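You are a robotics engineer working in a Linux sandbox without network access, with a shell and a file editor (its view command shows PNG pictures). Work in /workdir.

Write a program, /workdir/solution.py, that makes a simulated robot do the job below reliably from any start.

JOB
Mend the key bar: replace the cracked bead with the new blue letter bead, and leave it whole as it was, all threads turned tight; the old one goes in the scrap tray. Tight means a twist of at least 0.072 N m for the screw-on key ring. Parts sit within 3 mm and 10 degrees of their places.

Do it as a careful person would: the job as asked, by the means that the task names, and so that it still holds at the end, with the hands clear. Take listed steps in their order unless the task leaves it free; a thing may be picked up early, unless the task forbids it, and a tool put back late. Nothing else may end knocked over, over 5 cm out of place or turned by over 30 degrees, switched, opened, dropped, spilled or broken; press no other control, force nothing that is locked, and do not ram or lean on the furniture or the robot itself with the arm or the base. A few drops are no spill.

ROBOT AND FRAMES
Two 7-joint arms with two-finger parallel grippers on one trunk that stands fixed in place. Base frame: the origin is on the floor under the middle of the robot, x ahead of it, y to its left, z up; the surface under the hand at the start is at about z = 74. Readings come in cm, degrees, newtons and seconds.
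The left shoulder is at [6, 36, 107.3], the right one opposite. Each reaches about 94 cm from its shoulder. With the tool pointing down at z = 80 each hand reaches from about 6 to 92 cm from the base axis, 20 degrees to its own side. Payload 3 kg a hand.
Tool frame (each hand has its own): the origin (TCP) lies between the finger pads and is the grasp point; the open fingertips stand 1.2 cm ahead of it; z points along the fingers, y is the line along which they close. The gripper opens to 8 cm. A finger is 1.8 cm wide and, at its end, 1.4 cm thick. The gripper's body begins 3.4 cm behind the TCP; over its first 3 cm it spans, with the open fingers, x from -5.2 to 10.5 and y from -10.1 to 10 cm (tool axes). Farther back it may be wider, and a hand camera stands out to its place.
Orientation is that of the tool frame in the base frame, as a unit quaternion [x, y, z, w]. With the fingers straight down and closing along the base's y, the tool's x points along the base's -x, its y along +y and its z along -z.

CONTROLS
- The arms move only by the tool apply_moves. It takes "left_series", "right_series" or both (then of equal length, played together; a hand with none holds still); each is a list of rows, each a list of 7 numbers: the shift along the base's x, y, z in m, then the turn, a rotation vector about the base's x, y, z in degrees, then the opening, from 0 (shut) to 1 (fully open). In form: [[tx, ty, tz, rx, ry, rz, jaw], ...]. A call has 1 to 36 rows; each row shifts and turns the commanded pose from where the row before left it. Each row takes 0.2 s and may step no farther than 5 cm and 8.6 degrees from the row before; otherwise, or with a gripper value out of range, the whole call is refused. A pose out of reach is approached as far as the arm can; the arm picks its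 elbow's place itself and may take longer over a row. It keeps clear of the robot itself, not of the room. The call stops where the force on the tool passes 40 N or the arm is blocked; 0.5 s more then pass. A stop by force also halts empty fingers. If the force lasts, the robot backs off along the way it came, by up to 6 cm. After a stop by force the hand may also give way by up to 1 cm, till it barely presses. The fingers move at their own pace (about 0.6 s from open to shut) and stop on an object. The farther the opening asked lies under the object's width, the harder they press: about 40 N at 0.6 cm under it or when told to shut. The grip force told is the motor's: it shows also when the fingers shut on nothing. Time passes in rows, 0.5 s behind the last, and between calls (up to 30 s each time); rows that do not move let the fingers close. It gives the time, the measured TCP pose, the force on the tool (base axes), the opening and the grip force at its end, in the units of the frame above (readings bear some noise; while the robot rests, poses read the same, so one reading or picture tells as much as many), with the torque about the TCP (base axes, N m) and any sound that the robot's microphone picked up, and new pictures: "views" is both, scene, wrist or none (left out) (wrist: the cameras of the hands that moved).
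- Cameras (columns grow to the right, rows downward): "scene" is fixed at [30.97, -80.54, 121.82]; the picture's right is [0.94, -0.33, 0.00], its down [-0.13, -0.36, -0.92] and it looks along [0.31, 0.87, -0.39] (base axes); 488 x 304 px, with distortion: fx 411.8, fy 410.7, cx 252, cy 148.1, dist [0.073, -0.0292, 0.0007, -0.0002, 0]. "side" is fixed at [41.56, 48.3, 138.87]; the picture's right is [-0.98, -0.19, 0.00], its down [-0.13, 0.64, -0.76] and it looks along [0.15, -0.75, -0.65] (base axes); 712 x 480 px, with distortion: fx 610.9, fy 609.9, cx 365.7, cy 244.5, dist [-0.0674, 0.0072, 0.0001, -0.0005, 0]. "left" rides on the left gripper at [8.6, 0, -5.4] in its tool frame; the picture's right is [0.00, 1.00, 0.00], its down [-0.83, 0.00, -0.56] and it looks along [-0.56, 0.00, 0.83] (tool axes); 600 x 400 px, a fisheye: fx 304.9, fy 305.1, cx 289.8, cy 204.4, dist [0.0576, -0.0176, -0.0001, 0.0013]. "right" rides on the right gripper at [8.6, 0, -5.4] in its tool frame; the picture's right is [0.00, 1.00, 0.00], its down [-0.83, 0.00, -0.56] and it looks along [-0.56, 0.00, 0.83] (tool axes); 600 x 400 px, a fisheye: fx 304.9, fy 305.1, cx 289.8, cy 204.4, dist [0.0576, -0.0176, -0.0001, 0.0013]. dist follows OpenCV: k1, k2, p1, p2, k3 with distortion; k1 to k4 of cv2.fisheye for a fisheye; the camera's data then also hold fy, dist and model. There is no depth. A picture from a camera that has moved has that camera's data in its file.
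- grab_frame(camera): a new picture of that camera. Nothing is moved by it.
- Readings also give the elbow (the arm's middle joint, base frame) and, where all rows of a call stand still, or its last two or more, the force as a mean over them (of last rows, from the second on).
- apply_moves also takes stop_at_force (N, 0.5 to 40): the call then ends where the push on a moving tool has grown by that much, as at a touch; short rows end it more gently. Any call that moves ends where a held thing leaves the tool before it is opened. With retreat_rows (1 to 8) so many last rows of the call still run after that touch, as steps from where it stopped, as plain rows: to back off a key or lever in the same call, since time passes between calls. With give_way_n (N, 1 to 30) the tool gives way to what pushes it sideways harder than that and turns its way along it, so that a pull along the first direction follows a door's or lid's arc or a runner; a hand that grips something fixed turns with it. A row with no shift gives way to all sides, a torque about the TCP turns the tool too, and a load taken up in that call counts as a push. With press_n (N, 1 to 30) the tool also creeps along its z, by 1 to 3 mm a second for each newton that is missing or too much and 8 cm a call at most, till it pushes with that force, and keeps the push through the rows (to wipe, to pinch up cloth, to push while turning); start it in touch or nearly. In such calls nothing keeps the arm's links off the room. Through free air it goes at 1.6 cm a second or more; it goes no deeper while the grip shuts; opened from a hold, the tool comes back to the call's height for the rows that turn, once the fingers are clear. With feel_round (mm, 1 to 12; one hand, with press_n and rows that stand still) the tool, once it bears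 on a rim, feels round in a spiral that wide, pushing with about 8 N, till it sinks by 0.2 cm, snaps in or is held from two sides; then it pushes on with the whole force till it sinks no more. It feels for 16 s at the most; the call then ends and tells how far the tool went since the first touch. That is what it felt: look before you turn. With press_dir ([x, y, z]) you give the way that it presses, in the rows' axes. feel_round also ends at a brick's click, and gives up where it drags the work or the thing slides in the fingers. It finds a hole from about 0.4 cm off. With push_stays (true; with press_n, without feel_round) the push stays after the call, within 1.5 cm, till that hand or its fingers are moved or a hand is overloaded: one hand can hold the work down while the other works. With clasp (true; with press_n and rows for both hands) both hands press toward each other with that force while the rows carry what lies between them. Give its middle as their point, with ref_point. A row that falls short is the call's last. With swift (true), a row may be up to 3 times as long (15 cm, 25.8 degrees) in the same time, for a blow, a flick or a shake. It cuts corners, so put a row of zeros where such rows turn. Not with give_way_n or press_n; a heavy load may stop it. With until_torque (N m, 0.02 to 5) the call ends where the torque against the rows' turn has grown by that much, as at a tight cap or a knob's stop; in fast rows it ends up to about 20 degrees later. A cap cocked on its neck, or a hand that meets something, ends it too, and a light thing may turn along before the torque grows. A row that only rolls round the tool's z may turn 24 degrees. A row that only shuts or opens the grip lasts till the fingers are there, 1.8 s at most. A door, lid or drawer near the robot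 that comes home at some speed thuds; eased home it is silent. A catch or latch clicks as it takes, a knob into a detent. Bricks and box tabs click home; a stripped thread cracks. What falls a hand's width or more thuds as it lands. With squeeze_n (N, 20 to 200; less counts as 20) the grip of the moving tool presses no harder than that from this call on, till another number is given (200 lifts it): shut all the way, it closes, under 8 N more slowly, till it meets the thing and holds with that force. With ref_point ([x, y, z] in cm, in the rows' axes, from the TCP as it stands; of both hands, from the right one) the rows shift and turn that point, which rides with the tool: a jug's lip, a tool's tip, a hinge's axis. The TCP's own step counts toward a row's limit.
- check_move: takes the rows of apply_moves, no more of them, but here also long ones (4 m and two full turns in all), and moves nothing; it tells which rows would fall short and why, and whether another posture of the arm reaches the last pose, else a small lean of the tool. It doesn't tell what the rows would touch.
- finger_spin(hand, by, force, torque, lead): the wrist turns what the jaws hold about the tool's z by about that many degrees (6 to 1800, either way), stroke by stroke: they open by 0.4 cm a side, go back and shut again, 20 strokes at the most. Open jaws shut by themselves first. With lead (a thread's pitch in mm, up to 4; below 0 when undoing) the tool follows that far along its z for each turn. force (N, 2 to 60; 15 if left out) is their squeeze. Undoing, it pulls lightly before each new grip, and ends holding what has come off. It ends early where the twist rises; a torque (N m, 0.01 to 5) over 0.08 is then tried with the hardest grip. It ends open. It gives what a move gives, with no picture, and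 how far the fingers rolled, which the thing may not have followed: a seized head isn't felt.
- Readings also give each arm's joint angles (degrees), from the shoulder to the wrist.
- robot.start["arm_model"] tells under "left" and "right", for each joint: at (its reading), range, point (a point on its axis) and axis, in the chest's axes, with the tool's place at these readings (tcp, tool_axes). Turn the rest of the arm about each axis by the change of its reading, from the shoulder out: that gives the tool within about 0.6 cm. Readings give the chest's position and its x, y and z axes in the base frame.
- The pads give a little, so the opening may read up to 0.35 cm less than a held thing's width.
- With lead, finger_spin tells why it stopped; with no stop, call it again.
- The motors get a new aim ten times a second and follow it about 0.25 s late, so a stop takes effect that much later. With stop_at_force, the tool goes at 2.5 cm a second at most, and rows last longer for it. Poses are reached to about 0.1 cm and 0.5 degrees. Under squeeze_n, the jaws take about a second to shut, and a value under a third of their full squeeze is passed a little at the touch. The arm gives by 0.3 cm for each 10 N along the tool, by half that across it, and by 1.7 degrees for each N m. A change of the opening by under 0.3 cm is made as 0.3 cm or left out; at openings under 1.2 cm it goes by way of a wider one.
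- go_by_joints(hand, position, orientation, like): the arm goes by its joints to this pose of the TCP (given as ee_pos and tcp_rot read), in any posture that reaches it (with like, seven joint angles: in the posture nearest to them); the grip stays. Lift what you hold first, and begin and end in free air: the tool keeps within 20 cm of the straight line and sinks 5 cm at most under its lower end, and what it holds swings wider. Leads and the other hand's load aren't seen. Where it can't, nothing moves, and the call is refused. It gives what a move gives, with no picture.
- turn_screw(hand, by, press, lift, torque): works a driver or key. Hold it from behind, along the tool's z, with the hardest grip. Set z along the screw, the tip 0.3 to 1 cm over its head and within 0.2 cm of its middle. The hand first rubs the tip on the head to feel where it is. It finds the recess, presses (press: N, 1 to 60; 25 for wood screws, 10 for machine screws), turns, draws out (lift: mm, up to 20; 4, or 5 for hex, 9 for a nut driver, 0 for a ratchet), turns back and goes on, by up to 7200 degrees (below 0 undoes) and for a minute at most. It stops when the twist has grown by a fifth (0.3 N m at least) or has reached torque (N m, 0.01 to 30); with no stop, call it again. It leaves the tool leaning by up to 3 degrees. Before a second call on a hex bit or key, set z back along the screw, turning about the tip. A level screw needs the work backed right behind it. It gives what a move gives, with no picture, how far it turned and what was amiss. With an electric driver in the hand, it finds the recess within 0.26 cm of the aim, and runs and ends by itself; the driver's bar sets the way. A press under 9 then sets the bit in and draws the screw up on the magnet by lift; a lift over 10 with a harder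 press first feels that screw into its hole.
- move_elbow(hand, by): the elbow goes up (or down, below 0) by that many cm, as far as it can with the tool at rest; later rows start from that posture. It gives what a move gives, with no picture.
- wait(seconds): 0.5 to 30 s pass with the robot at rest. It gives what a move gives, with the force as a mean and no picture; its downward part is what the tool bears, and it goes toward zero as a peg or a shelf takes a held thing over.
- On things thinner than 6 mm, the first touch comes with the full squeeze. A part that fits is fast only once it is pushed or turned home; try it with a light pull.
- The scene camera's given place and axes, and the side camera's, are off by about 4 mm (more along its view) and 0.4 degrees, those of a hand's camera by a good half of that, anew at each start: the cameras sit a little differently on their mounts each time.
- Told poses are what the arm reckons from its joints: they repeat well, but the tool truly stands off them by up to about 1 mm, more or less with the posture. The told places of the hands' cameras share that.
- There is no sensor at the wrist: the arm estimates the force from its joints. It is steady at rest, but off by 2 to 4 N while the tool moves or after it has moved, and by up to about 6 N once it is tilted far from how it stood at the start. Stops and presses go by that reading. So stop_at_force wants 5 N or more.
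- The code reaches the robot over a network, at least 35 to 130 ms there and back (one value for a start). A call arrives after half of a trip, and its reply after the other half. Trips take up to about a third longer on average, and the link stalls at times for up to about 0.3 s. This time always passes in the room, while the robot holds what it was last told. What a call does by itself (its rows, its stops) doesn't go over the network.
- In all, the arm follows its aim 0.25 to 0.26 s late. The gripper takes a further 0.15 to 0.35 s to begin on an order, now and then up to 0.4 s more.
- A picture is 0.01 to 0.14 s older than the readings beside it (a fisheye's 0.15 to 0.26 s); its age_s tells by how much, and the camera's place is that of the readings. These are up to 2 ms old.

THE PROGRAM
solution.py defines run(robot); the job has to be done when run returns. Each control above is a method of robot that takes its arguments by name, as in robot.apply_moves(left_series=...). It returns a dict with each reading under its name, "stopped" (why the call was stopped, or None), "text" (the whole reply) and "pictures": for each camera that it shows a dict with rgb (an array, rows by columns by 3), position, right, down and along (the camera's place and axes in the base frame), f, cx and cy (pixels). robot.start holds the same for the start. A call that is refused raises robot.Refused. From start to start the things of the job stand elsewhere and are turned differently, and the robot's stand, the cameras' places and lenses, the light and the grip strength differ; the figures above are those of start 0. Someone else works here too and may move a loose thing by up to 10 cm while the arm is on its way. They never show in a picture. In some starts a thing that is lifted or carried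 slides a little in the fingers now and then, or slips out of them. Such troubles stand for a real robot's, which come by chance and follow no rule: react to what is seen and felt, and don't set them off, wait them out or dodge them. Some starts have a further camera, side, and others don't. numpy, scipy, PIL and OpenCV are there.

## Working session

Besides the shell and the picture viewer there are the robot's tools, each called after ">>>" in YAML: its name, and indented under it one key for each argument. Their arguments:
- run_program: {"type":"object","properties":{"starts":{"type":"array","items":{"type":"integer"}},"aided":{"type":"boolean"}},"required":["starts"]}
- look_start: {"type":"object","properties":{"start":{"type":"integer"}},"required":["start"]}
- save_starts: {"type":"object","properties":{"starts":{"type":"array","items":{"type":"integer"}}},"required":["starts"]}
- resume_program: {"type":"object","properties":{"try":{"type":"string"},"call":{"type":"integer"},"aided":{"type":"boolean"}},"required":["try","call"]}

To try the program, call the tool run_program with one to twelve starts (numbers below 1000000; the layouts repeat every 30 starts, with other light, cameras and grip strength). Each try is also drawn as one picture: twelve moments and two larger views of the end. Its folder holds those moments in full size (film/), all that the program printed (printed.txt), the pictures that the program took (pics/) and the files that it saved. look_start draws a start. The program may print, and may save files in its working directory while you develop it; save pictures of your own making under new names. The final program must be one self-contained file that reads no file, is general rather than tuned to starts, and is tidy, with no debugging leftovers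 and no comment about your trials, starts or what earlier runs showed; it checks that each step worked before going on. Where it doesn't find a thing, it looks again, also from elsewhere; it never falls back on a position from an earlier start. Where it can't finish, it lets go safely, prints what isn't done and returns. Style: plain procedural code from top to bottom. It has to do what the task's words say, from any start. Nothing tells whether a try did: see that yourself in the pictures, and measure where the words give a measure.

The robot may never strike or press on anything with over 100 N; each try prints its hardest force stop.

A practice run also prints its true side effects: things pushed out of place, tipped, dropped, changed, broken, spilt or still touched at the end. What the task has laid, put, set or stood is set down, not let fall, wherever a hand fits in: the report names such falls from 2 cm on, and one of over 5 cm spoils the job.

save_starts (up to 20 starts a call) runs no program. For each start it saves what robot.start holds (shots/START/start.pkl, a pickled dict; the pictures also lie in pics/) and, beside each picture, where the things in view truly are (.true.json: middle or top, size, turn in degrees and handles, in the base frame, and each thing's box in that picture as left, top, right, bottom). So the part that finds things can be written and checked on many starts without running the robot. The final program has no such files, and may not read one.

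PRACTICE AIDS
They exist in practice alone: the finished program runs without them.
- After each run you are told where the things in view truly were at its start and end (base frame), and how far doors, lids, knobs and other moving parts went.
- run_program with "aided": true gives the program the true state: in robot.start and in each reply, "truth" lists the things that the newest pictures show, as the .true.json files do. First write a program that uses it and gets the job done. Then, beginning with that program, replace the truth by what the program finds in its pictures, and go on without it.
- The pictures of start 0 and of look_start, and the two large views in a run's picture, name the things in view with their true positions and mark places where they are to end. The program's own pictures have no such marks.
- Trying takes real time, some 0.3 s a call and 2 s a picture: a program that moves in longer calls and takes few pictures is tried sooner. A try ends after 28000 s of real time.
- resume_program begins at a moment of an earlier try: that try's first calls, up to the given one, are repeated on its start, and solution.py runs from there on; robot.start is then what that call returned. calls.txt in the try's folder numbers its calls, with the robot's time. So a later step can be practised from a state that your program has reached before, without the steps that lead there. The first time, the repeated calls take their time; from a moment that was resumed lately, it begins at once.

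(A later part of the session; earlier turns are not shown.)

```bash
cd /workdir && ls && cat build.sh && cat dev/wrap.py && wc -l dev/[a-f]_*.py && cat dev/a_head.py dev/b_move.py
```

```text
__pycache__
build.sh
dev
dig.py
final_candidate_1.py
lg.sh
mont.py
old
pics
runs
shots
solution.py
start0
summ.py
v
xd.sh
xs.sh
#!/bin/bash
cd /workdir
if [ "$1" = final ]; then cat dev/[a-f]_*.py | grep -v '#DEV$' > solution.py
else cat dev/[a-f]_*.py dev/wrap.py $2 > solution.py; fi
python3 -m pyflakes solution.py 2>/dev/null; python3 -m py_compile solution.py; wc -l solution.py


# ---- dev logging
np.set_printoptions(precision=2, suppress=True, linewidth=250)
LOG = open('log.txt', 'w'); DEV = {'n': 0, 'truth': [], 'clock': 0, 'pic': 0}
TN = {'ring': 'screw-on key ring', 'toppled': 'screw-on key ring', 'star': 'star bead', 'on edge': 'star bead', 'red': 'letter bead', 'new': 'letter bead', 'cracked': 'cracked bead'}
def _tr(name, near):
    c = [t for t in DEV['truth'] if t['name'] == name and 'centre' in t]
    return min(c, key=lambda t: np.linalg.norm(np.array(t['centre']) - near)) if c else None
def note(*a, part=None, pose=None, held=None, rod=None, everything=None):
    o = ' '.join(str(x) for x in a).replace('array', '').replace('np.float64', '')
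    if part:
        t = _tr(TN[part], pose[:3] + (0, 0, .7))
        if t: o += f"  ERR {pose - (*t['centre'][:2], t['foot_top_z'][0], nearest(t['yaw'] + 180 * (part == 'star'), PERIOD[part], pose[3]))} tilt{t['tilt']}"
    if rod:
        t = _tr('bead bar', np.zeros(3))
        if t: o += f"  ERR {state['rod'] - t['centre'][:2]} yaw{t['yaw']} tilt{t['tilt']}"
    if held and DEV.get('aided'):
        state['robot'].grab_frame(camera=state['hand'])
        t = _tr(TN[held], tcp() - (0, 0, .7)); b = _tr('bead bar', np.zeros(3))
        if t: o += f"  HELD {np.array([*t['centre'][:2], t['foot_top_z'][0]]) - tcp()} yaw{t['yaw']} tilt{t['tilt']}"
        st = _tr('star bead', tcp())
        if st and held == 'ring' and apart(st['centre'], tcp()) < 3: o += f" STAR{st['yaw']} RED{_tr('letter bead', tcp())['yaw']}"
        if b and apart(b['centre'], tcp()) < 3: o += f" BAR z{b['foot_top_z'][0]} yaw{b['yaw']} tilt{b['tilt']}"
    print(f"{DEV['clock']:.0f} #{DEV['n']} {o}", file=LOG, flush=True)
class Wrap:
    def __init__(s, r): s.r = r; s.start = r.start; s.Refused = r.Refused; DEV['aided'] = 'truth' in r.start
    def __getattr__(s, name):
        def f(**k):
            try: r = getattr(s.r, name)(**k)
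            except s.r.Refused as e:
                note('REFUSED', name, e, str(k)[:300]); raise
            DEV['n'] += 1; DEV['clock'] = r.get('clock', DEV['clock'])
            if name == 'grab_frame': DEV['truth'] = r.get('truth', [])
            h = [l for l in r['text'].split('\n') if 'heard' in l]
            if name == 'apply_moves' and (r['stopped'] or h): note('STOP', (r['stopped'] or '')[:70], h or '', r[state['hand'] + '_ee_pos'], r[state['hand'] + '_wrist_force'])
            if name == 'apply_moves' and SHORT in r['text']: note('SHORT', [l for l in r['text'].split('\n') if SHORT in l][0][50:200], r[state['hand'] + '_ee_pos'], aim())
            return r
        return f
def restore(robot, rod, loose, home=None, hand='right'):
    import pickle
    old = pickle.load(open('/workdir/shots/0/start.pkl', 'rb')) if 'arm_model' not in robot.start else robot.start
    robot.start = {**{k: old[k] for k in ('arm_model',)}, **robot.start}
    begin(robot); state['hand'] = hand; state['undone'] = .35; state['others'] = []
    state['letter'] = pickle.load(open('/workdir/dev/letters.pkl', 'rb'))
    state['rod'] = np.array(rod, float); state['card'] = state['rod'] + (60, 0), heading(0)
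    for h in ('left', 'right'): state['gap'][h] = state['readings'][h + '_finger_gap']
    if state['gap'][hand] < 3: go(gap=3.7)
    go(z=max(OVER_RING, aim()[2])); go(gap=8)
    state['views'] = survey(); state['card'] = find_card(state['views']); state['tray'] = find_tray(state['views'], state['rod'] + (0, 3), 32)
    state['loose'] = {k: np.array([*v, TABLE, 90.]) for k, v in loose.items()}
    state['home'] = home or dict(ring=90, star=94, red=93, cracked=93, new=93)
def yaws_now(tag):
    if not DEV['aided']: return
    r = state['robot'].grab_frame(camera=state['hand'])
    T = sorted([t for t in r['truth'] if 'centre' in t and apart(t['centre'], state['rod']) < 1.5], key=lambda t: t['foot_top_z'][0])
    note(tag, [(t['name'][:2], int(t['yaw'])) for t in T], 'barz', T[0]['foot_top_z'][0] if T else None, reading('finger_gap'), reading('wrist_force'))
def let_fall(kind, xy, z, yaw, lean):
    travel(xy, max(z, LOW), yaw, lean); lower(z); go(gap=5); state['held'] = None
    state['loose'][kind] = np.array([*tcp()[:2], TABLE, 0]); rise(); go(lean=0); note('=== FELL', kind, held=kind)
def shot(tag):
    from PIL import Image
    Image.fromarray(state['robot'].grab_frame(camera='scene')['pictures']['scene']['rgb']).save(f'{tag}.png')
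_run = run
def run(robot):
    try: (DEVRUN if 'DEVRUN' in globals() else _run)(Wrap(robot))
    except Exception:
        import traceback; note(traceback.format_exc()); print(traceback.format_exc()[-600:])
    if DEV['aided']:
        for c in ('right', 'scene'):
            r = robot.grab_frame(camera=c)
            note(c, [(t['name'][:6], t['yaw'], t['tilt'], t['foot_top_z'][0]) for t in r['truth'] if 'centre' in t and 'rod' in state and apart(t['centre'], state['rod']) < 1.5])
    note('END')
  117 dev/a_head.py
  247 dev/b_move.py
  342 dev/c_see.py
  105 dev/d_plan.py
  243 dev/e_parts.py
  349 dev/f_job.py
 1403 total
"""Mend the key bar: swap its cracked bead for the new blue one.

Lengths are in cm, angles in degrees, all in the base frame. A part's pose is
(x, y, height of its underside, yaw). A hand's pose is (x, y, z, yaw, lean):
at yaw 0 its camera is on the robot's side, and a positive lean tips the
fingers toward the camera's side, which lifts the camera.
"""
import itertools
import math
import re
import time

import cv2
import numpy as np
from scipy.ndimage import maximum_filter1d
from scipy.optimize import least_squares
from scipy.spatial.transform import Rotation

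TABLE = 74.0
BOARD = TABLE + 0.9
TRAY_FLOOR = TABLE + 0.4
TRAY_RIM = TABLE + 2.2
TRAY_HALF = np.array([5.0, 4.0])
STAND = [((5.5, 1.15), TABLE + 0.6), ((3.5, 3.0), TABLE + 1.2), ((2.0, 2.0), TABLE + 2.7)]
ROD_TOP = TABLE + 12.7
THREAD_START = TABLE + 12.35
SEAT = {'cracked': TABLE + 8.3, 'new': TABLE + 8.3, 'red': TABLE + 9.7, 'star': TABLE + 11.1, 'ring': TABLE + 12.0}
LOW = TABLE + 6.2
OVER_ROD = ROD_TOP + 2.9
OVER_RING = ROD_TOP + 6.0
HIGH = TABLE + 36.0
SURVEY = [(50, -26), (66, -26), (66, 0), (50, 0)]
REST = {'left': (42, 36), 'right': (42, -36)}

# For each part: hue, spread of hue and least saturation with the table taken as grey, the turn that
# leaves it looking the same, its width in the jaws, the TCP's height over its underside and the opening for it.
NAME = {'ring': 'key ring', 'star': 'star bead', 'red': 'red bead', 'cracked': 'cracked bead', 'new': 'new bead'}
CUBES = ('cracked', 'new', 'red')
FALLEN = {'ring': 'toppled', 'star': 'on edge'}
COLOUR = {'ring': (42, 17, 0.3), 'toppled': (42, 17, 0.3), 'star': (341, 22, 0.28), 'on edge': (341, 22, 0.28),
          'star over red': (335, 20, 0.32), 'red': (357, 20, 0.42), 'cracked': (208, 20, 0.43), 'new': (208, 20, 0.43)}
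PERIOD = {'ring': 180, 'toppled': 360, 'star': 72, 'on edge': 180, **dict.fromkeys(CUBES, 90)}
WIDTH = {'ring': 1.41, 'star': 2.26, **dict.fromkeys(CUBES, 1.35)}
GRIP_HEIGHT = {'ring': 1.62, 'toppled': 1.31, 'star': 1.36, 'on edge': 1.9, **dict.fromkeys(CUBES, 1.45)}
OPEN = {'ring': 3.7, 'toppled': 4.2, 'star': 3.7, 'on edge': 3.9, **dict.fromkeys(CUBES, 3.0)}
STAR_OFF_CENTRE = 0.12
HOOP_MIDDLE = 2.57
PITCH = 0.07
TIGHT = 0.11
TIGHTENING_TURN = 26
SOCKET_PLAY = 4
SEARCH = [(0, 0), (0.14, 0), (-0.14, 0), (0, 0.13), (0, -0.13), (0.28, 0), (-0.28, 0)]

# Ways to stand up what lies on its side: the lean to take it, the lean to put it down, its place along the pads.
TIPPING = {'toppled': [(48, -38, -0.6)], **dict.fromkeys((*CUBES, 'on edge'), [(-20, 44, 0.0), (40, -24, -0.4)])}

# Middle of a finger pad as the hand camera sees it with the jaws wide open, in the tool frame.
PAD = np.array([0.333, 4.382, 0.155])
UP = np.array([0.0, 0.0, 1.0])
SHORT = 'out of reach'

state = {}


def circle(count, radius, first=0.0):
    angles = np.radians(first + np.arange(count) * 360 / count)
    return radius * np.stack([np.cos(angles), np.sin(angles)], axis=1)


def prism(outline, low, high):
    return np.array([[x, y, z] for x, y in outline for z in (low, high)])


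def block(xs, ys, zs):
    return np.stack(np.meshgrid(xs, ys, zs), axis=-1).reshape(-1, 3)


# Points whose hull is each part's shape ('toppled' is the ring on its side, 'on edge' the star on two tips),
# and the directions to compare outlines in.
CUBE = np.vstack([block((-1, 1), (-1, 1), (-1, 1)) * (0.57 + 0.13 * axis) for axis in np.eye(3)]) + 0.7 * UP
HOOP = np.array([[(1.17 + a) * c, b, HOOP_MIDDLE + (1.17 + a) * s] for c, s in circle(28, 1) for a, b in circle(8, 0.19)])
RING = np.vstack([prism(circle(20, 0.71), 0, 1.38), HOOP])
SHAPE = {'ring': RING, 'toppled': Rotation.from_euler('zy', [90, 99], degrees=True).apply(RING - HOOP_MIDDLE * UP) + 0.51 * UP,
         'star': prism(circle(5, 1.29, -90), 0.17, 0.65), 'on edge': prism(circle(5, 1.29), -0.24, 0.24)[:, ::-1] + 1.05 * UP,
         **dict.fromkeys(CUBES, CUBE)}
COMPASS = circle(24, 1)

# Points on the hand behind its fingers, in the tool frame: body, box, camera and neck; and points round the wrist joint.
BODY = np.vstack([block(np.linspace(-2.3, 2.3, 5), np.linspace(-10.1, 10.1, 21), [-3.4, -4.7]),
                  block([-3.3, 3.3], np.linspace(-10.1, 10.1, 21), [-5.8, -7.3, -8.8, -10.3]),
                  block([-5.3, -4.0], [-1.5, 0, 1.5], [-4.4, -6.0, -7.5, -9.0]),
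                  [(x, y, z) for x, z in ((9.6, -4.5), (11, -6.7), (7.5, -6), (6, -7), (4.5, -8), (9.5, -9)) for y in (-1.5, 0, 1.5)],
                  prism(circle(20, 4.8), -11.5, -14), prism(circle(20, 5.6), -16.5, -19), prism(circle(20, 5.6), -22, -25)])
WRIST = np.vstack([prism(circle(12, 6.5), 0, -2.5), prism(circle(8, 4.0), -5.0, -6.0)])


def heading(yaw):
    return np.array([math.cos(math.radians(yaw)), math.sin(math.radians(yaw))])


def yaw_of(way):
    return math.degrees(math.atan2(way[1], way[0]))


def nearest(yaw, period, wanted):
    return yaw + period * round((wanted - yaw) / period)


def apart(a, b):
    return float(np.linalg.norm(np.asarray(a)[:2] - np.asarray(b)[:2]))


def beyond(places, middle, yaw, half):
    """How far these places lie outside a rectangle; below 0 inside it."""
    return (np.abs((places[..., :2] - middle[:2]) @ np.array([heading(yaw), heading(yaw + 90)]).T) - half).max(axis=-1)


# ---------------------------------------------------------------- the arm and the room

def reading(name):
    return state['readings'][state['hand'] + '_' + name]


def tcp():
    return np.array(reading('ee_pos'), float)


def aim():
    return state['aim'][state['hand']].copy()


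def attitude(yaw, lean):
    return Rotation.from_euler('ZY', [yaw, lean + 180], degrees=True)


def shoulder():
    return state['shoulder'][state['hand']]


def bearing(xy):
    return yaw_of(np.asarray(xy)[:2] - shoulder()[:2])


def easy_yaw():
    return 90 if state['hand'] == 'right' else -90


def middle_yaw(xy):
    """The yaw in the middle of the hand's range over this place."""
    return bearing(xy) + easy_yaw() / 2


def wrist(pose):
    axis = attitude(*pose[3:]).apply(UP)
    neck = np.asarray(pose[:3]) - 20.7 * axis
    inward = np.cross(np.cross(axis, shoulder() - neck), axis)
    return neck + 8.8 * inward / np.linalg.norm(inward)


def within_reach(pose):
    """Whether the arm's lengths and its last joint allow this pose."""
    low, high = state['roll_range'][state['hand']]
    return (low + 12 < (bearing(pose) - pose[3]) * np.sign(easy_yaw()) < high - 12
            and np.linalg.norm(wrist(pose) - shoulder()) < 71.8)


def finger_points(pose, gap):
    across = gap / 2 + np.linspace(0.2, 1.4, 4)
    return pose[:3] + attitude(*pose[3:]).apply(block(np.linspace(-0.9, 0.9, 5), [*across, *-across], [1.2, 0, -1.7]))


def body_points(pose):
    return np.vstack([pose[:3] + attitude(*pose[3:]).apply(BODY), wrist(pose) + WRIST])


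def before_card(xy):
    foot, behind = state['card']
    return (foot - np.asarray(xy)[..., :2]) @ behind


def tall_things(places, margin):
    """The height of the rod, its beads and the sloping card over these places, all grown by the margin."""
    off = np.linalg.norm(places[..., :2] - state['rod'], axis=-1) - margin
    bar = np.where(off < 0.5, ROD_TOP + margin, np.where(off < 1.2, state['stack top'] + margin, TABLE))
    return np.maximum(bar, TABLE + np.minimum((margin + 0.3 - before_card(places)) * 2.7, 27))


def lowest(pose):
    """The least height at which the hand, placed and turned like this, passes safely over everything."""
    points = np.vstack([finger_points(pose, 2.0), body_points(pose)])
    return pose[2] + np.max(np.maximum(tall_things(points, 1.6), LOW - 1.2) - points[:, 2])


# ---------------------------------------------------------------- moving

def take_aim_from_readings():
    """Notes the measured pose as the commanded one, as the robot does after a stop."""
    turn = Rotation.from_quat(reading('tcp_rot'))
    yaw, lean, _ = (turn * attitude(0, 0).inv()).as_euler('ZYX', degrees=True)
    state['aim'][state['hand']] = np.array([*tcp(), nearest(yaw, 360, middle_yaw(tcp())), lean])
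    state['turn'][state['hand']] = turn


def rows_along(way, step, turn_step):
    """Rows from the commanded pose straight through each pose of the way, with shifts in whole tenths of a mm."""
    rows, start, before = [], aim(), state['turn'][state['hand']]
    for goal in way:
        change, askew = goal - start, (before * attitude(*start[3:]).inv()).as_rotvec()
        only_rolls = np.abs([*change[:3], start[4], goal[4], *askew]).max() < 0.005
        turn = (np.linalg.norm(change[3:]) + math.degrees(np.linalg.norm(askew))) / max(turn_step, 22.5 * only_rolls)
        count = max(1, math.ceil(max(np.linalg.norm(change[:3]) / step, turn) - 1e-6))
        shares = np.arange(count + 1) / count
        shifts = np.diff(np.round(start[:3] - aim()[:3] + np.outer(shares, change[:3]), 2), axis=0) / 100
        for share, shift in zip(shares[1:], shifts):
            after = Rotation.from_rotvec(askew * (1 - share)) * attitude(*(start + share * change)[3:])
            roll = (after * before.inv()).as_rotvec(degrees=True)
            rows.append([*shift.round(4).tolist(), *roll.tolist(), min(state['gap'][state['hand']] / 8, 1)])
            before = after
        start = goal
    return rows


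def follow(way, step=3.0, guard=None):
    """Moves the hand through these poses. Gives the reason for a stop, or None."""
    hand, rows = state['hand'], rows_along(way, step, 8.0)
    options = {'stop_at_force': guard} if guard else {}
    for first in range(0, len(rows), 36):
        reply = state['robot'].apply_moves(**{hand + '_series': rows[first:first + 36]}, **options)
        state['readings'].update(reply)
        stop = reply['stopped'] or (SHORT if SHORT in reply['text'] else None)
        if stop:
            if 'as far along' in stop:
                state['aim'][hand][2] = tcp()[2]
            else:
                take_aim_from_readings()
            if 'left the tool' in stop:
                state['readings'].update(state['robot'].wait(seconds=0.6))
            return stop
    state['aim'][hand], state['turn'][hand] = way[-1], attitude(*way[-1][3:])
    return None


def go(xy=None, z=None, yaw=None, lean=None, gap=None, step=3.0):
    """A straight move through free air, taken up again if it is interrupted. What is left out stays."""
    goal = aim()
    for index, value in ((slice(0, 2), xy), (2, z), (3, yaw), (4, lean)):
        if value is not None:
            goal[index] = value
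    if gap is not None:
        state['gap'][state['hand']] = float(gap)
    if all(follow([goal], step) not in (None, SHORT) for _ in range(3)):
        raise RuntimeError('the arm is blocked')


def lower(z, step=0.5):
    """Goes down by feel; tells whether the hand got there. A stop without a lasting push is passed over."""
    for _ in range(3):
        stop = follow([aim() + np.eye(5)[2] * (z - aim()[2])], step, guard=7)
        if not stop or 'left the tool' in stop:
            return not stop
        touched = tcp()[2]
        if touched < z + 0.08:
            return True
        follow([aim() - np.eye(5)[2] * min(0.4, touched - z)], 0.07, guard=7)
        if tcp()[2] > touched - 0.12:
            return False
    return False


def rise():
    if aim()[2] < OVER_RING - 0.05:
        go(z=OVER_RING)


def drawn_in(xy):
    return shoulder()[:2] + min(apart(xy, shoulder()), 72) * heading(bearing(xy))


def rest():
    """Takes the hand up and to its own side; by its joints if it falls short or the arm has wound itself up."""
    hand, robot = state['hand'], state['robot']
    rise()
    if aim()[2] < HIGH - 8:
        go(xy=drawn_in(aim()) - 4 * heading(bearing(aim())), z=HIGH - 8, lean=0)
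    go(xy=REST[hand], z=HIGH, yaw=0, lean=0, step=4.0)
    note('rest', tcp(), reading('joint angles'))  #DEV
    posture = robot.start[hand + '_joint angles']
    if apart(tcp(), REST[hand]) > 2 or np.abs(np.subtract(reading('joint angles'), posture)).max() > 80:
        state['readings'].update(robot.go_by_joints(hand=hand, position=[*REST[hand], HIGH], orientation=[0, 1, 0, 0], like=posture))
        take_aim_from_readings()
        note('=== BY JOINTS', tcp(), reading('joint angles'))  #DEV


def travel(xy, z, yaw, lean=0.0):
    """Goes across at height z, and higher where something tall is in the way. Stops where a held part is lost.

    At the edge of its reach the hand does its turning upright and farther in; failing that, it sets out afresh.
    Tells whether it arrived."""
    held, stop = state['held'], None
    for attempt in range(3):
        if stop == SHORT and attempt == 2:
            rest()
            go(xy=drawn_in(xy), z=HIGH - 8)
        corners = np.array([[*aim()[:2], z, *aim()[3:]], [*xy, z, yaw, lean]])
        if stop == SHORT or not all(within_reach(pose) for pose in np.linspace(*corners, 12)):
            corners = np.array([corners[0], *[[*drawn_in(pose), z, pose[3], 0] for pose in corners], corners[1]])
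        way = np.vstack([np.linspace(a, b, 2 + int(max(apart(a, b) / 2.2, np.linalg.norm((b - a)[3:]) / 7.9)))
                         for a, b in zip(corners, corners[1:])])
        way[:, 2] = maximum_filter1d([max(z, lowest(pose)) for pose in way], 3)
        stop = follow(way)
        if not stop or held and not carries(held):
            break
    return not stop


def settle(xy):
    """Brings the measured TCP onto xy, ending with a downward step like the descent that follows."""
    for _ in range(3):
        error = np.asarray(xy) - tcp()[:2]
        if np.linalg.norm(error) < 0.04:
            return
        z = aim()[2]
        go(xy=aim()[:2] + error, z=z + 0.15)
        go(z=z)


def holds(kind):
    """Whether the jaws stand at this part's proper width."""
    return abs(reading('finger_gap') - WIDTH[kind]) < 0.2


def let_lie(kind):
    """Notes that the part has left the hand here."""
    state['held'], state['loose'][kind] = None, np.array([*tcp()[:2], TABLE, aim()[3]])


def carries(kind):
    """Whether the part is still in the jaws, in any way."""
    if state['held'] == kind and reading('finger_gap') < 0.15:
        note('LOST', kind, tcp(), held=kind)  #DEV
        let_lie(kind)
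    return state['held'] == kind


def arm_agrees(pose):
    """Whether the robot itself says that it can come down to this pose."""
    rows = rows_along([pose + (0, 0, 6, 0, 0), pose], 10.0, 30.0)
    short = re.search(r'fall short: row ([\d, ]+)', state['robot'].check_move(**{state['hand'] + '_series': rows})['text'])
    return not short or int(short[1].split(',')[-1]) < len(rows) - 1


def other_hand():
    return 'left' if state['hand'] == 'right' else 'right'


def use(hand):
    """Sends the working hand away and goes on with the other."""
    if hand != state['hand']:
        rest()
        state['hand'] = hand
        if hand not in state['lens']:
            survey()
```

```bash
cd /workdir && cat dev/c_see.py dev/d_plan.py
```

```text
# ---------------------------------------------------------------- seeing

def distortion(pic, angle):
    return 1 + sum(k * angle ** (2 * n + 2) for n, k in enumerate(pic['dist']))


def axes(pic):
    return np.array([pic['right'], pic['down'], pic['along']])


def project(pic, points):
    seen = (np.asarray(points, float) - pic['position']) @ axes(pic).T
    radius = np.hypot(seen[..., 0], seen[..., 1]) + 1e-9
    angle = np.arctan2(radius, seen[..., 2])
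    scale = angle * distortion(pic, angle) / radius
    return seen[..., :2] * scale[..., None] * (pic['f'], pic['fy']) + (pic['cx'], pic['cy'])


def at_height(pic, pixel, z):
    """The point at height z that this pixel shows."""
    flat = (np.asarray(pixel) - (pic['cx'], pic['cy'])) / (pic['f'], pic['fy'])
    angle = radius = np.linalg.norm(flat) + 1e-9
    for _ in range(6):
        angle = radius / distortion(pic, angle)
    ray = np.array([*(flat * math.sin(angle) / radius), math.cos(angle)]) @ axes(pic)
    return pic['position'] + ray * (z - pic['position'][2]) / min(ray[2], -0.05)


def sample(pic, points, image=None):
    pixels = project(pic, points).astype(np.float32)
    return cv2.remap(pic['image'] if image is None else image, pixels[..., 0], pixels[..., 1], cv2.INTER_LINEAR)


def snapshot():
    time.sleep(0.3)
    return state['robot'].grab_frame(camera=state['hand'])['pictures'][state['hand']]


def develop(pic):
    gain, offset = state['lens'][state['hand']]
    return {**pic, 'position': pic['position'] + offset @ axes(pic),
            'image': cv2.GaussianBlur((pic['rgb'] * gain).astype(np.float32), (0, 0), 0.6)}


def look():
    return develop(snapshot())


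def calibrate(pics):
    """White balance from the table, the most purple of the large surfaces; the camera's true place from the finger pads."""
    pixels = np.vstack([cv2.blur(pic['rgb'], (5, 5))[10:270:4, 100:500:4].reshape(-1, 3) for pic in pics]) + 1.0
    pixels = pixels[pixels[:, 1] > 50]
    tint = pixels / pixels[:, 1:2]
    table = np.argsort(tint.sum(axis=1))[int(0.7 * len(tint)):int(0.9 * len(tint))]
    for radius in (0.05, 0.03, 0.03):
        table = np.linalg.norm(tint - np.median(tint[table], axis=0), axis=1) < radius
    gain = 1 / (np.median(tint[table], axis=0) * np.median(pixels[table, 1]))
    pic = pics[-1]
    pads = tcp() + Rotation.from_quat(reading('tcp_rot')).apply([PAD * (1, -1, 1), PAD])
    brightest = cv2.GaussianBlur(np.max([(p['rgb'] * gain).mean(axis=2) for p in pics], axis=0), (0, 0), 0.8)
    seen = []
    for column, row in project(pic, pads).astype(int):
        window = brightest[row - 45:row + 60, column - 45:column + 45]
        dark = window < 0.6 * np.percentile(window, 8) + 0.4 * np.percentile(window, 65)
        dark = cv2.morphologyEx(dark.astype(np.uint8), cv2.MORPH_OPEN, np.ones((5, 5), np.uint8))
        _, _, sizes, centres = cv2.connectedComponentsWithStats(dark)
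        seen.append(centres[1 + np.argmax(sizes[1:, 4])] + (column - 45, row - 45))
    offset = least_squares(lambda o: (project({**pic, 'position': pic['position'] + o @ axes(pic)}, pads) - seen).ravel(),
                           np.zeros(3)).x
    state['lens'][state['hand']] = gain, offset
    note('lens', 1 / gain, offset)  #DEV


def survey(back=0, aside=0):
    """Pictures of the work place from high up, taken from the hand's own side."""
    pics, places = [], [(x - back, (y + aside) * np.sign(easy_yaw())) for x, y in SURVEY]
    rise()
    for xy in sorted([places, places[::-1]], key=lambda way: apart(way[0], aim()))[0]:
        go(xy=xy, z=HIGH, yaw=0, lean=0, step=4.0)
        pics.append(snapshot())
    if state['hand'] not in state['lens']:
        calibrate(pics)
    return [develop(pic) for pic in pics]


def hsv(image):
    return cv2.split(cv2.cvtColor(np.maximum(image, 1e-3).astype(np.float32), cv2.COLOR_RGB2HSV))


def coloured(image, kind):
    wanted, spread, least = COLOUR[kind]
    hue, saturation, _ = hsv(image + 0.1)
    off = ((hue - wanted + 180) % 360 - 180) / spread
    return (saturation * (1 - off ** 2) > least).astype(np.uint8)


def without_rim(pic):
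    """The picture with long strips of the ring's colour painted grey: the bead board's wooden rim has that colour."""
    hue, saturation, value = hsv(pic['image'] + 0.1)
    wooden = ((hue > 30) & (hue < 49) & (saturation > 0.22)).astype(np.float32)
    half, rim = int(3.5 * pic['f'] / (pic['position'][2] - TABLE + 5)), np.zeros_like(wooden)
    for end in (half * circle(90, 1)[:45]).round().astype(int):
        line = cv2.line(np.zeros((2 * half + 1,) * 2, np.float32), half - end, half + end, 1)
        rim += cv2.filter2D((cv2.filter2D(wooden, -1, line / line.sum()) > 0.9).astype(np.float32), -1, line)
    rim = cv2.dilate(rim, np.ones((3, 3), np.uint8)) > 0.5
    return {**pic, 'image': np.where(rim[..., None], 0.8 * value[..., None], pic['image'])}


def shape_at(kind, pose):
    c, s = heading(pose[3])
    return SHAPE[kind] @ np.array([[c, s, 0], [-s, c, 0], [0, 0, 1]]) + pose[:3]


def outline(pic, kind, pose, margin):
    """How far the part's colour reaches in each direction, within a margin (cm) round its expected picture."""
    pixels = project(pic, shape_at(kind, pose))
    shown = ((pixels > 6) & (pixels < np.array(pic['rgb'].shape[1::-1]) - 7)).all(axis=1)
    shown = shown[(pixels @ COMPASS.T).argmax(axis=0)]
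    if kind == 'star' and abs(pose[2] - SEAT['star']) < 1:
        kind, shown = 'star over red', shown & (COMPASS[:, 1] > -0.75)
    if shown.mean() < 0.45:
        return None
    margin = 1.5 + margin * pic['f'] / np.linalg.norm(pose[:3] - pic['position'])
    low = np.maximum(pixels.min(axis=0) - margin, 0).astype(int)
    high = (pixels.max(axis=0) + margin).astype(int) + 1
    crop = cv2.resize(pic['image'][low[1]:high[1], low[0]:high[0]], None, fx=3, fy=3, interpolation=cv2.INTER_CUBIC)
    hull = cv2.convexHull(((pixels - low) * 3 + 1).astype(np.int32))
    inside = cv2.fillConvexPoly(np.zeros(crop.shape[:2], np.uint8), hull, 1)
    near = cv2.polylines(inside.copy(), [hull], True, 1, int(6 * margin))
    mask = cv2.morphologyEx(coloured(crop, kind) & near, cv2.MORPH_OPEN, np.ones((4, 4), np.uint8))
    _, labels = cv2.connectedComponents(cv2.dilate(mask, np.ones((9, 9), np.uint8)))
    covered = np.bincount(labels[(mask & inside) > 0], minlength=labels.max() + 1)
    if covered.sum() < 0.12 * inside.sum():
        return None
    points = (np.argwhere((covered > 0.15 * covered.max())[labels] & (mask > 0))[:, ::-1] - 1) / 3 + low
    return np.where(shown, (points @ COMPASS.T).max(axis=0) + 0.5, np.nan)


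def fit(pics, kind, guess, margins):
    """Fits a part's pose to its outlines. Gives the misfit in pixels, endless if the part isn't there, and the pose."""
    pose, yaws = np.array(guess, float), np.arange(0, PERIOD[kind], min(PERIOD[kind] / 4, 45))
    for margin in margins:
        outlines = [outline(pic, kind, pose, margin) for pic in pics]
        if any(seen is None for seen in outlines):
            return math.inf, pose

        def misfit(trial):
            expected = [(project(pic, shape_at(kind, trial)) @ COMPASS.T).max(axis=0) for pic in pics]
            return np.nan_to_num(np.ravel(expected) - np.ravel(outlines))

        best = min((least_squares(misfit, pose + (0, 0, 0, yaw), loss='soft_l1', f_scale=0.7, x_scale=(0.1, 0.1, 0.1, 5))
                    for yaw in yaws), key=lambda result: result.cost)
        pose, yaws = best.x, [0]
    pose[3] = nearest(pose[3], PERIOD[kind], guess[3])
    note('fit', kind, pose, round(np.percentile(np.abs(best.fun), 75), 1), part=kind, pose=pose)  #DEV
    return np.percentile(np.abs(best.fun), 75), pose


def sightings(pics, kind, z):
    """Places at height z where several pictures agree on a spot of the part's colour, the best seen first."""
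    spots = []
    for index, pic in enumerate(pics):
        mask = cv2.morphologyEx(coloured(pic['image'], kind), cv2.MORPH_CLOSE, np.ones((5, 5), np.uint8))
        _, _, sizes, centres = cv2.connectedComponentsWithStats(mask)
        for size, centre in zip(sizes[1:, 4], centres[1:]):
            point = at_height(pic, centre, z)
            area = size * (np.linalg.norm(point - pic['position']) / pic['f']) ** 2
            if size >= 6 and 0.25 < area < 9 and apart(point, pic['position']) < 60:
                spots.append((index, point[:2]))
    groups = [{index: other for index, other in spots if apart(other, point) < 1.3} for _, point in spots]
    places = []
    for group in sorted(groups, key=len, reverse=True):
        place = np.mean(list(group.values()), axis=0)
        if len(group) >= min(2, len(pics)) and all(apart(place, other) > 2 for other in places):
            places.append(place)
    return places


def faces(pose):
    return [UP, *(np.array([*heading(pose[3] + turn), 0]) for turn in (0, 90, 180, 270))]


def lettering(pics, pose, normal, top):
    """The white on one face of a cube, drawn with this direction as its top, and how squarely that face is seen."""
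    middle = pose[:3] + 0.55 * UP + (0.68, 0.68, 0.85) * normal
    squareness = [(pic['position'] - middle) @ normal / np.linalg.norm(pic['position'] - middle) for pic in pics]
    steps = np.linspace(-0.8, 0.8, 97)
    image = sample(pics[np.argmax(squareness)], middle + steps[:, None, None] * top + steps[:, None] * np.cross(top, normal))
    return image.min(axis=2) / np.median(image.max(axis=2)), max(squareness)


def learn_letter(pics, pose):
    image, _ = max((lettering(pics, pose, normal, UP) for normal in faces(pose)[1:]), key=lambda face: face[1])
    return (image + image[::-1])[15:-15, 15:-15]


def top_of_cube(pics, kind, pose):
    """The direction in which the tops of a cube's letters point.

    The blue letter reads the same upside down, and a bead that was stood up by the hand has not turned right over."""
    def likeness(top):
        seen = [lettering(pics, pose, normal, top) for normal in faces(pose) if abs(normal @ top) < 0.5]
        return sum((cv2.matchTemplate(image, state['letter'][kind], cv2.TM_CCOEFF_NORMED).max() - 0.65) * squareness
                   for image, squareness in seen if squareness > 0.3)

    note('letters', kind, np.round([likeness(top) for top in faces(pose) + [-UP]], 2))  #DEV
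    return max(faces(pose) + [-UP] * (kind == 'red' and kind not in state['stood']), key=likeness)


def plan_view(pics, middle, half, cell, z, test):
    """For a square of cells at height z: the share of the pictures showing a cell in which it passes the test."""
    steps = np.arange(-half, half + cell / 2, cell)
    xs, ys = np.meshgrid(middle[0] + steps, middle[1] + steps, indexing='ij')
    points = np.dstack([xs, ys, np.full_like(xs, z)])
    passed, shown = np.zeros(xs.shape), np.zeros(xs.shape)
    for pic in pics:
        column, row = np.moveaxis(project(pic, points), -1, 0)
        in_view = (column > 5) & (column < 580) & (row > 3) & (row < 280)
        passed += in_view & test(*hsv(sample(pic, points, cv2.GaussianBlur(pic['image'], (0, 0), 1.0))))
        shown += in_view
    return passed / np.maximum(shown, 1), points[..., :2]


def is_table(hue, saturation, value):
    return (value > 0.3) & ((saturation < 0.055) | ((saturation < 0.25) & (hue > 215) & (hue < 330)))


def is_board(hue, saturation, value):
    return (value > 0.3) & (hue > 35) & (hue < 74) & (saturation > 0.1) & (saturation < 0.6)


def is_paper(hue, saturation, value):
    return (value > 0.7) & (hue > 40) & (hue < 95) & (saturation > 0.07) & (saturation < 0.3)


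def is_grey(hue, saturation, value):
    return (value > 0.15) & (hue > 66) & (hue < 200) & (saturation > 0.04) & (saturation < 0.25)


def find_card(pics):
    """The foot of the card behind the bar, as a point and the direction that leads behind it."""
    share, cells = plan_view(pics, state['rod'] + (14, 0), 24, 0.5, TABLE, is_paper)
    paper = (share > 0.6) & (cells[..., 0] > state['rod'][0] + 7)
    paper = cv2.morphologyEx(paper.astype(np.uint8), cv2.MORPH_OPEN, np.ones((2, 2), np.uint8))
    count, labels, sizes, _ = cv2.connectedComponentsWithStats(cv2.dilate(paper, np.ones((2, 2), np.uint8)))
    if count < 2 or sizes[1:, 4].max() < 600:
        return state['rod'] + (60, 0), heading(0)
    points = cells[labels == 1 + np.argmax(sizes[1:, 4])]
    fronts = {yaw: np.percentile(points @ heading(yaw), 0.5) for yaw in range(-30, 31, 2)}
    yaw = max(fronts, key=lambda y: np.sum(points @ heading(y) < fronts[y] + 1.5))
    return fronts[yaw] * heading(yaw), heading(yaw)


def find_tray(pics, middle, half):
    """The pose of the grey rectangle of the tray's size that has table round it, or None."""
    grey, cells = plan_view(pics, middle, half, 0.25, TRAY_RIM, is_grey)
    table, _ = plan_view(pics, middle, half, 0.25, TRAY_RIM, is_table)
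    offsets = block(np.arange(-8, 8.1, 0.25), np.arange(-8, 8.1, 0.25), [0])[:, 1::-1]
    best_score, best = 0.58, None
    for yaw in range(0, 180, 5):
        outside = beyond(offsets, np.zeros(2), yaw, TRAY_HALF).reshape(65, 65)
        inside, around = (band / band.sum() for band in (outside < -0.1, (outside > 0.1) & (outside < 1.1)))
        score = (cv2.filter2D(grey, -1, inside - around, borderType=cv2.BORDER_CONSTANT)
                 - np.maximum(0.7 - cv2.filter2D(table, -1, around, borderType=cv2.BORDER_CONSTANT), 0))
        if score.max() > best_score:
            best_score, best = score.max(), np.array([*cells.reshape(-1, 2)[score.argmax()], TRAY_FLOOR, yaw])
    note('tray', best, round(best_score, 2))  #DEV
    return best


def look_round(xy, z, yaw):
    """Two pictures from over a place, a quarter turn apart; the second is taken at the yaw given."""
    first = yaw + (90 if yaw < middle_yaw(xy) else -90)
    if apart(xy, aim()) > 1.5 or aim()[2] < z - 0.05 or abs(aim()[4]) > 2:
        travel(xy, z, first)
    go(yaw=first, lean=0)
    go(xy=xy, z=z)
    pics = [look()]
    go(yaw=yaw)
    return pics + [look()]


def side_view(pic, across, heights, ahead=0.0):
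    """The picture of an upright sheet through the rod that faces the camera."""
    side = pic['right'][:2] / np.linalg.norm(pic['right'][:2])
    foot = state['rod'] + ahead * (pic['position'][:2] - state['rod']) / apart(pic['position'], state['rod'])
    return sample(pic, np.array([[[*(foot + offset * side), z] for offset in across] for z in heights])), side


def centre_on(pics, low, high, width):
    """Corrects the rod's place by the brass of this width that shows between two heights. Tells whether it did."""
    across, sides, offsets = np.arange(-1.2, 1.201, 0.02), [], []
    for pic in pics:
        image, side = side_view(pic, across, np.linspace(low, high, 24))
        brass = [across[row > 0] for row in coloured(image, 'ring')]
        middles = [(row[0] + row[-1]) / 2 for row in brass if len(row) and abs(row[-1] - row[0] - width) < 0.18]
        note('side', len(middles), np.round(np.percentile(middles or [9], [10, 50, 90]), 3), np.median([np.ptp(r) for r in brass if len(r)] or [0]).round(2))  #DEV
        if len(middles) < 6:
            return False
        sides.append(side)
        offsets.append(np.median(middles))
    state['rod'] = state['rod'] + np.linalg.solve(sides, offsets)
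    note('rod', state['rod'], rod=1)  #DEV
    return True


def star_under(pics, ring):
    """The yaw of the star bead, from those of its tips that show beside the ring's cap."""
    angles, pink, spots = [], [], circle(120, 1.05)
    for pic in pics:
        clear = np.abs(spots @ pic['right'][:2]) > 0.85
        image = sample(pic, np.pad(spots[clear], ((0, 0), (0, 1)))[None] + ring[:3] - 0.55 * UP)[0]
        angles += (3 * np.flatnonzero(clear)).tolist()
        pink += ((image[:, 0] - image[:, 1]) / image.sum(axis=1)).tolist()
    return max(range(54, 126), key=lambda yaw: np.corrcoef(pink, np.cos(5 * np.radians(np.array(angles) + 90 - yaw)))[0, 1])


def lower_cubes(pics):
    """The yaw of the cubes that stay on the bar: the one at which the lines between their colours run level."""
    sheet = block(np.arange(-0.5, 0.51, 0.05), SEAT['new'] - np.arange(0.9, 3.4, 0.04), [0]).reshape(-1, 21, 3)

    def sharpness(pic, yaw):
        facing = nearest(yaw, 90, yaw_of(pic['position'][:2] - state['rod']))
        image = sample(pic, sheet @ [[*heading(facing + 90), 0], UP, UP] + (*(state['rod'] + 0.7 * heading(facing)), 0))
        return np.sum(np.diff((image - image.mean(axis=2, keepdims=True)).mean(axis=1), axis=0) ** 2)

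    return max(range(55, 126), key=lambda yaw: sum(sharpness(pic, yaw) for pic in pics))


def jaw_middle():
    """How far the middle between the gripping fingers stands from the TCP along the tool's y."""
    pic, turn = look(), Rotation.from_quat(reading('tcp_rot'))
    finger = block(np.linspace(-0.8, 0.8, 9), reading('finger_gap') / 2 + np.arange(0.1, 1.6, 0.04), [0.2])

    def likeness(shift):
        both = [sample(pic, (tcp() + turn.apply(finger * (1, sign, 1) + (0, shift, 0)))[None]) for sign in (1, -1)]
        return np.corrcoef([np.sqrt(image.mean(axis=2)[0]) for image in both])[0, 1]

    note('jaw', round(max(np.arange(-0.2, 0.201, 0.01), key=likeness), 2))  #DEV
    return max(np.arange(-0.2, 0.201, 0.01), key=likeness)


# ---------------------------------------------------------------- choosing poses and places

def fixtures(places):
    """The height of the tray and of the bar's stand over these places, 0 elsewhere."""
    outside = beyond(places, state['tray'], state['tray'][3], TRAY_HALF)
    heights = np.where(outside < -0.5, TRAY_FLOOR, np.where(outside < 0.3, TRAY_RIM, 0))
    for half, top in STAND:
        heights = np.where(beyond(places, state['rod'], state['home']['ring'], half) < 0, top, heights)
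    return heights


def ground_plan(pics, middle, part):
    """Heights of what lies round a place, as (corner, cells), leaving out the part that is being handled."""
    table, cells = plan_view(pics, middle, 24, 0.25, TABLE, is_table)
    board, _ = plan_view(pics, middle, 24, 0.25, BOARD, is_board)
    heights = np.where(table > 0.3, TABLE, np.where(board > 0.3, BOARD, TABLE + 2.7)).astype(np.float32)
    heights = cv2.morphologyEx(heights, cv2.MORPH_CLOSE, np.ones((4, 4), np.uint8))
    if part != state['held']:
        heights[np.linalg.norm(cells - middle[:2], axis=-1) < OPEN[part] / 2 + 0.1] = middle[2]
    heights = np.where(fixtures(cells) > 0, fixtures(cells), heights)
    for kind, pose in state['loose'].items():
        if kind != part:
            heights[np.linalg.norm(cells - pose[:2], axis=-1) < 1.2] = pose[2] + SHAPE[kind][:, 2].max() + 0.2
    return cells[0, 0], np.maximum(cv2.dilate(heights, np.ones((3, 3), np.uint8)), tall_things(cells, 0))


def overlap(ground, pose, gap):
    """How much of the hand would be in the things round it at this pose; endless if that is the bar or the card.

    A wall that the shutting jaws would catch along with the part counts far more."""
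    (corner, heights), body = ground, body_points(pose) - 0.4 * UP
    if (body[:, 2] < tall_things(body, 0.5)).any():
        return math.inf
    points = np.vstack([finger_points(pose, gap), body])
    rows, columns = np.clip(np.round((points[:, :2] - corner) / 0.25).astype(int), 0, len(heights) - 1).T
    between = pose[:3] + attitude(*pose[3:]).apply(block([0], np.linspace(-gap, gap, 20) / 2, [1.0]))
    return np.clip(heights[rows, columns] - points[:, 2], 0, 1).sum() + 20 * np.clip(fixtures(between) - between[:, 2], 0, 1).sum()


def choose(ground, options, limit, tried=()):
    """Of options (reluctance, pose, gap, ...), the best one that the arm reaches, if its cost stays under the limit.

    Poses like those that were tried before cost more."""
    best, refusals = None, 0
    for reluctance, pose, gap, *more in sorted(options, key=lambda option: option[0]):
        if reluctance >= limit or refusals > 30:
            break
        if within_reach(pose):
            cost = (reluctance + 2 * overlap(ground, pose, gap)
                    + 3 * sum(apart(pose, old) < 1 and apart(pose[3:], old[3:]) < 15 for old in tried))
            if cost < limit and arm_agrees(pose):
                best, limit = (pose, gap, *more), cost - 0.2
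            refusals += cost < limit
    note('choice', refusals, round(limit + .2, 1), *best, round(overlap(ground, *best[:2]), 1)) if best else note('nochoice', refusals, limit, len(options))  #DEV
    return best


def yaws_like(yaw, period):
    return [nearest(yaw, period, 0) + turn for turn in np.arange(-360, 361, period)]


def pose_for(point, yaw, lean, hold):
    """The hand's pose that has this point at the place hold of the tool frame."""
    return np.array([*(point - attitude(yaw, lean).apply(hold)), yaw, lean])


def square_hold(kind):
    return np.array([0, STAR_OFF_CENTRE * (kind == 'star'), 0.75])


def grips(shape, pose, leans=(0,), skews=(0,), shifts=(0,), rake=0):
    """Ways to take a part, as options whose last item is where in the tool frame the part is then held.

    With a rake the jaws come down wide open and to one side, and one finger slides the part to their middle."""
    options, point = [], pose[:3] + (GRIP_HEIGHT[shape] - 0.75) * UP
    for lean, skew, shift in itertools.product(leans, skews, shifts):
        cos, sin = heading(lean)
        hold = square_hold(shape) + (shift, rake * (4 - OPEN[shape] / 2), 0.45 - (0.45 - 0.9 * abs(sin) - shift * sin) / cos)
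        for yaw in yaws_like(pose[3] + skew, min(PERIOD[shape], 180)):
            reluctance = abs(lean) / 20 + abs(skew) / 20 + abs(shift) + 3 * max(0, hold[2] - 1.1) + abs(yaw - pose[3]) / 200
            options += [(reluctance + OPEN[shape] - min(gap, OPEN[shape]), pose_for(point, yaw, lean, hold), gap, hold)
                        for gap in ([8.0] if rake else [OPEN[shape], OPEN[shape] - 0.6])]
    return options


def free_spots():
    """Places on the bare table with room for the hand all round, the handiest first; the table's front is shunned."""
    share, cells = plan_view(state['views'], state['rod'], 22, 0.5, TABLE, is_table)
    free = (share > 0.4) & (fixtures(cells) == 0)
    room = 0.5 * cv2.distanceTransform(np.pad(free, 1).astype(np.uint8), cv2.DIST_L2, 5)[1:-1, 1:-1]
    for kind, pose in state['loose'].items():
        if kind != state['held']:
            room = np.minimum(room, np.linalg.norm(cells - pose[:2], axis=-1) - 1.4)
    distance = np.linalg.norm(cells - state['rod'], axis=-1)
    usable = (distance > 11) & (distance < 22) & (before_card(cells) > 13) & (room > 2.5)
    for hand in ('right', state['hand']):
        usable &= np.linalg.norm(cells - state['shoulder'][hand][:2], axis=-1) < 76
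    if not usable.any():
        raise RuntimeError('there is no free place on the table')
    wanted = 13.2 if holds(state['held']) else 15.5
    trouble = (np.maximum(distance - wanted, 5 * (wanted - distance)) - 8 * np.minimum(room, 4.5)
               + 2 * np.maximum(state['rod'][0] - 7 - cells[..., 0], 0))
    return cells[usable][np.argsort(trouble[usable])]
```

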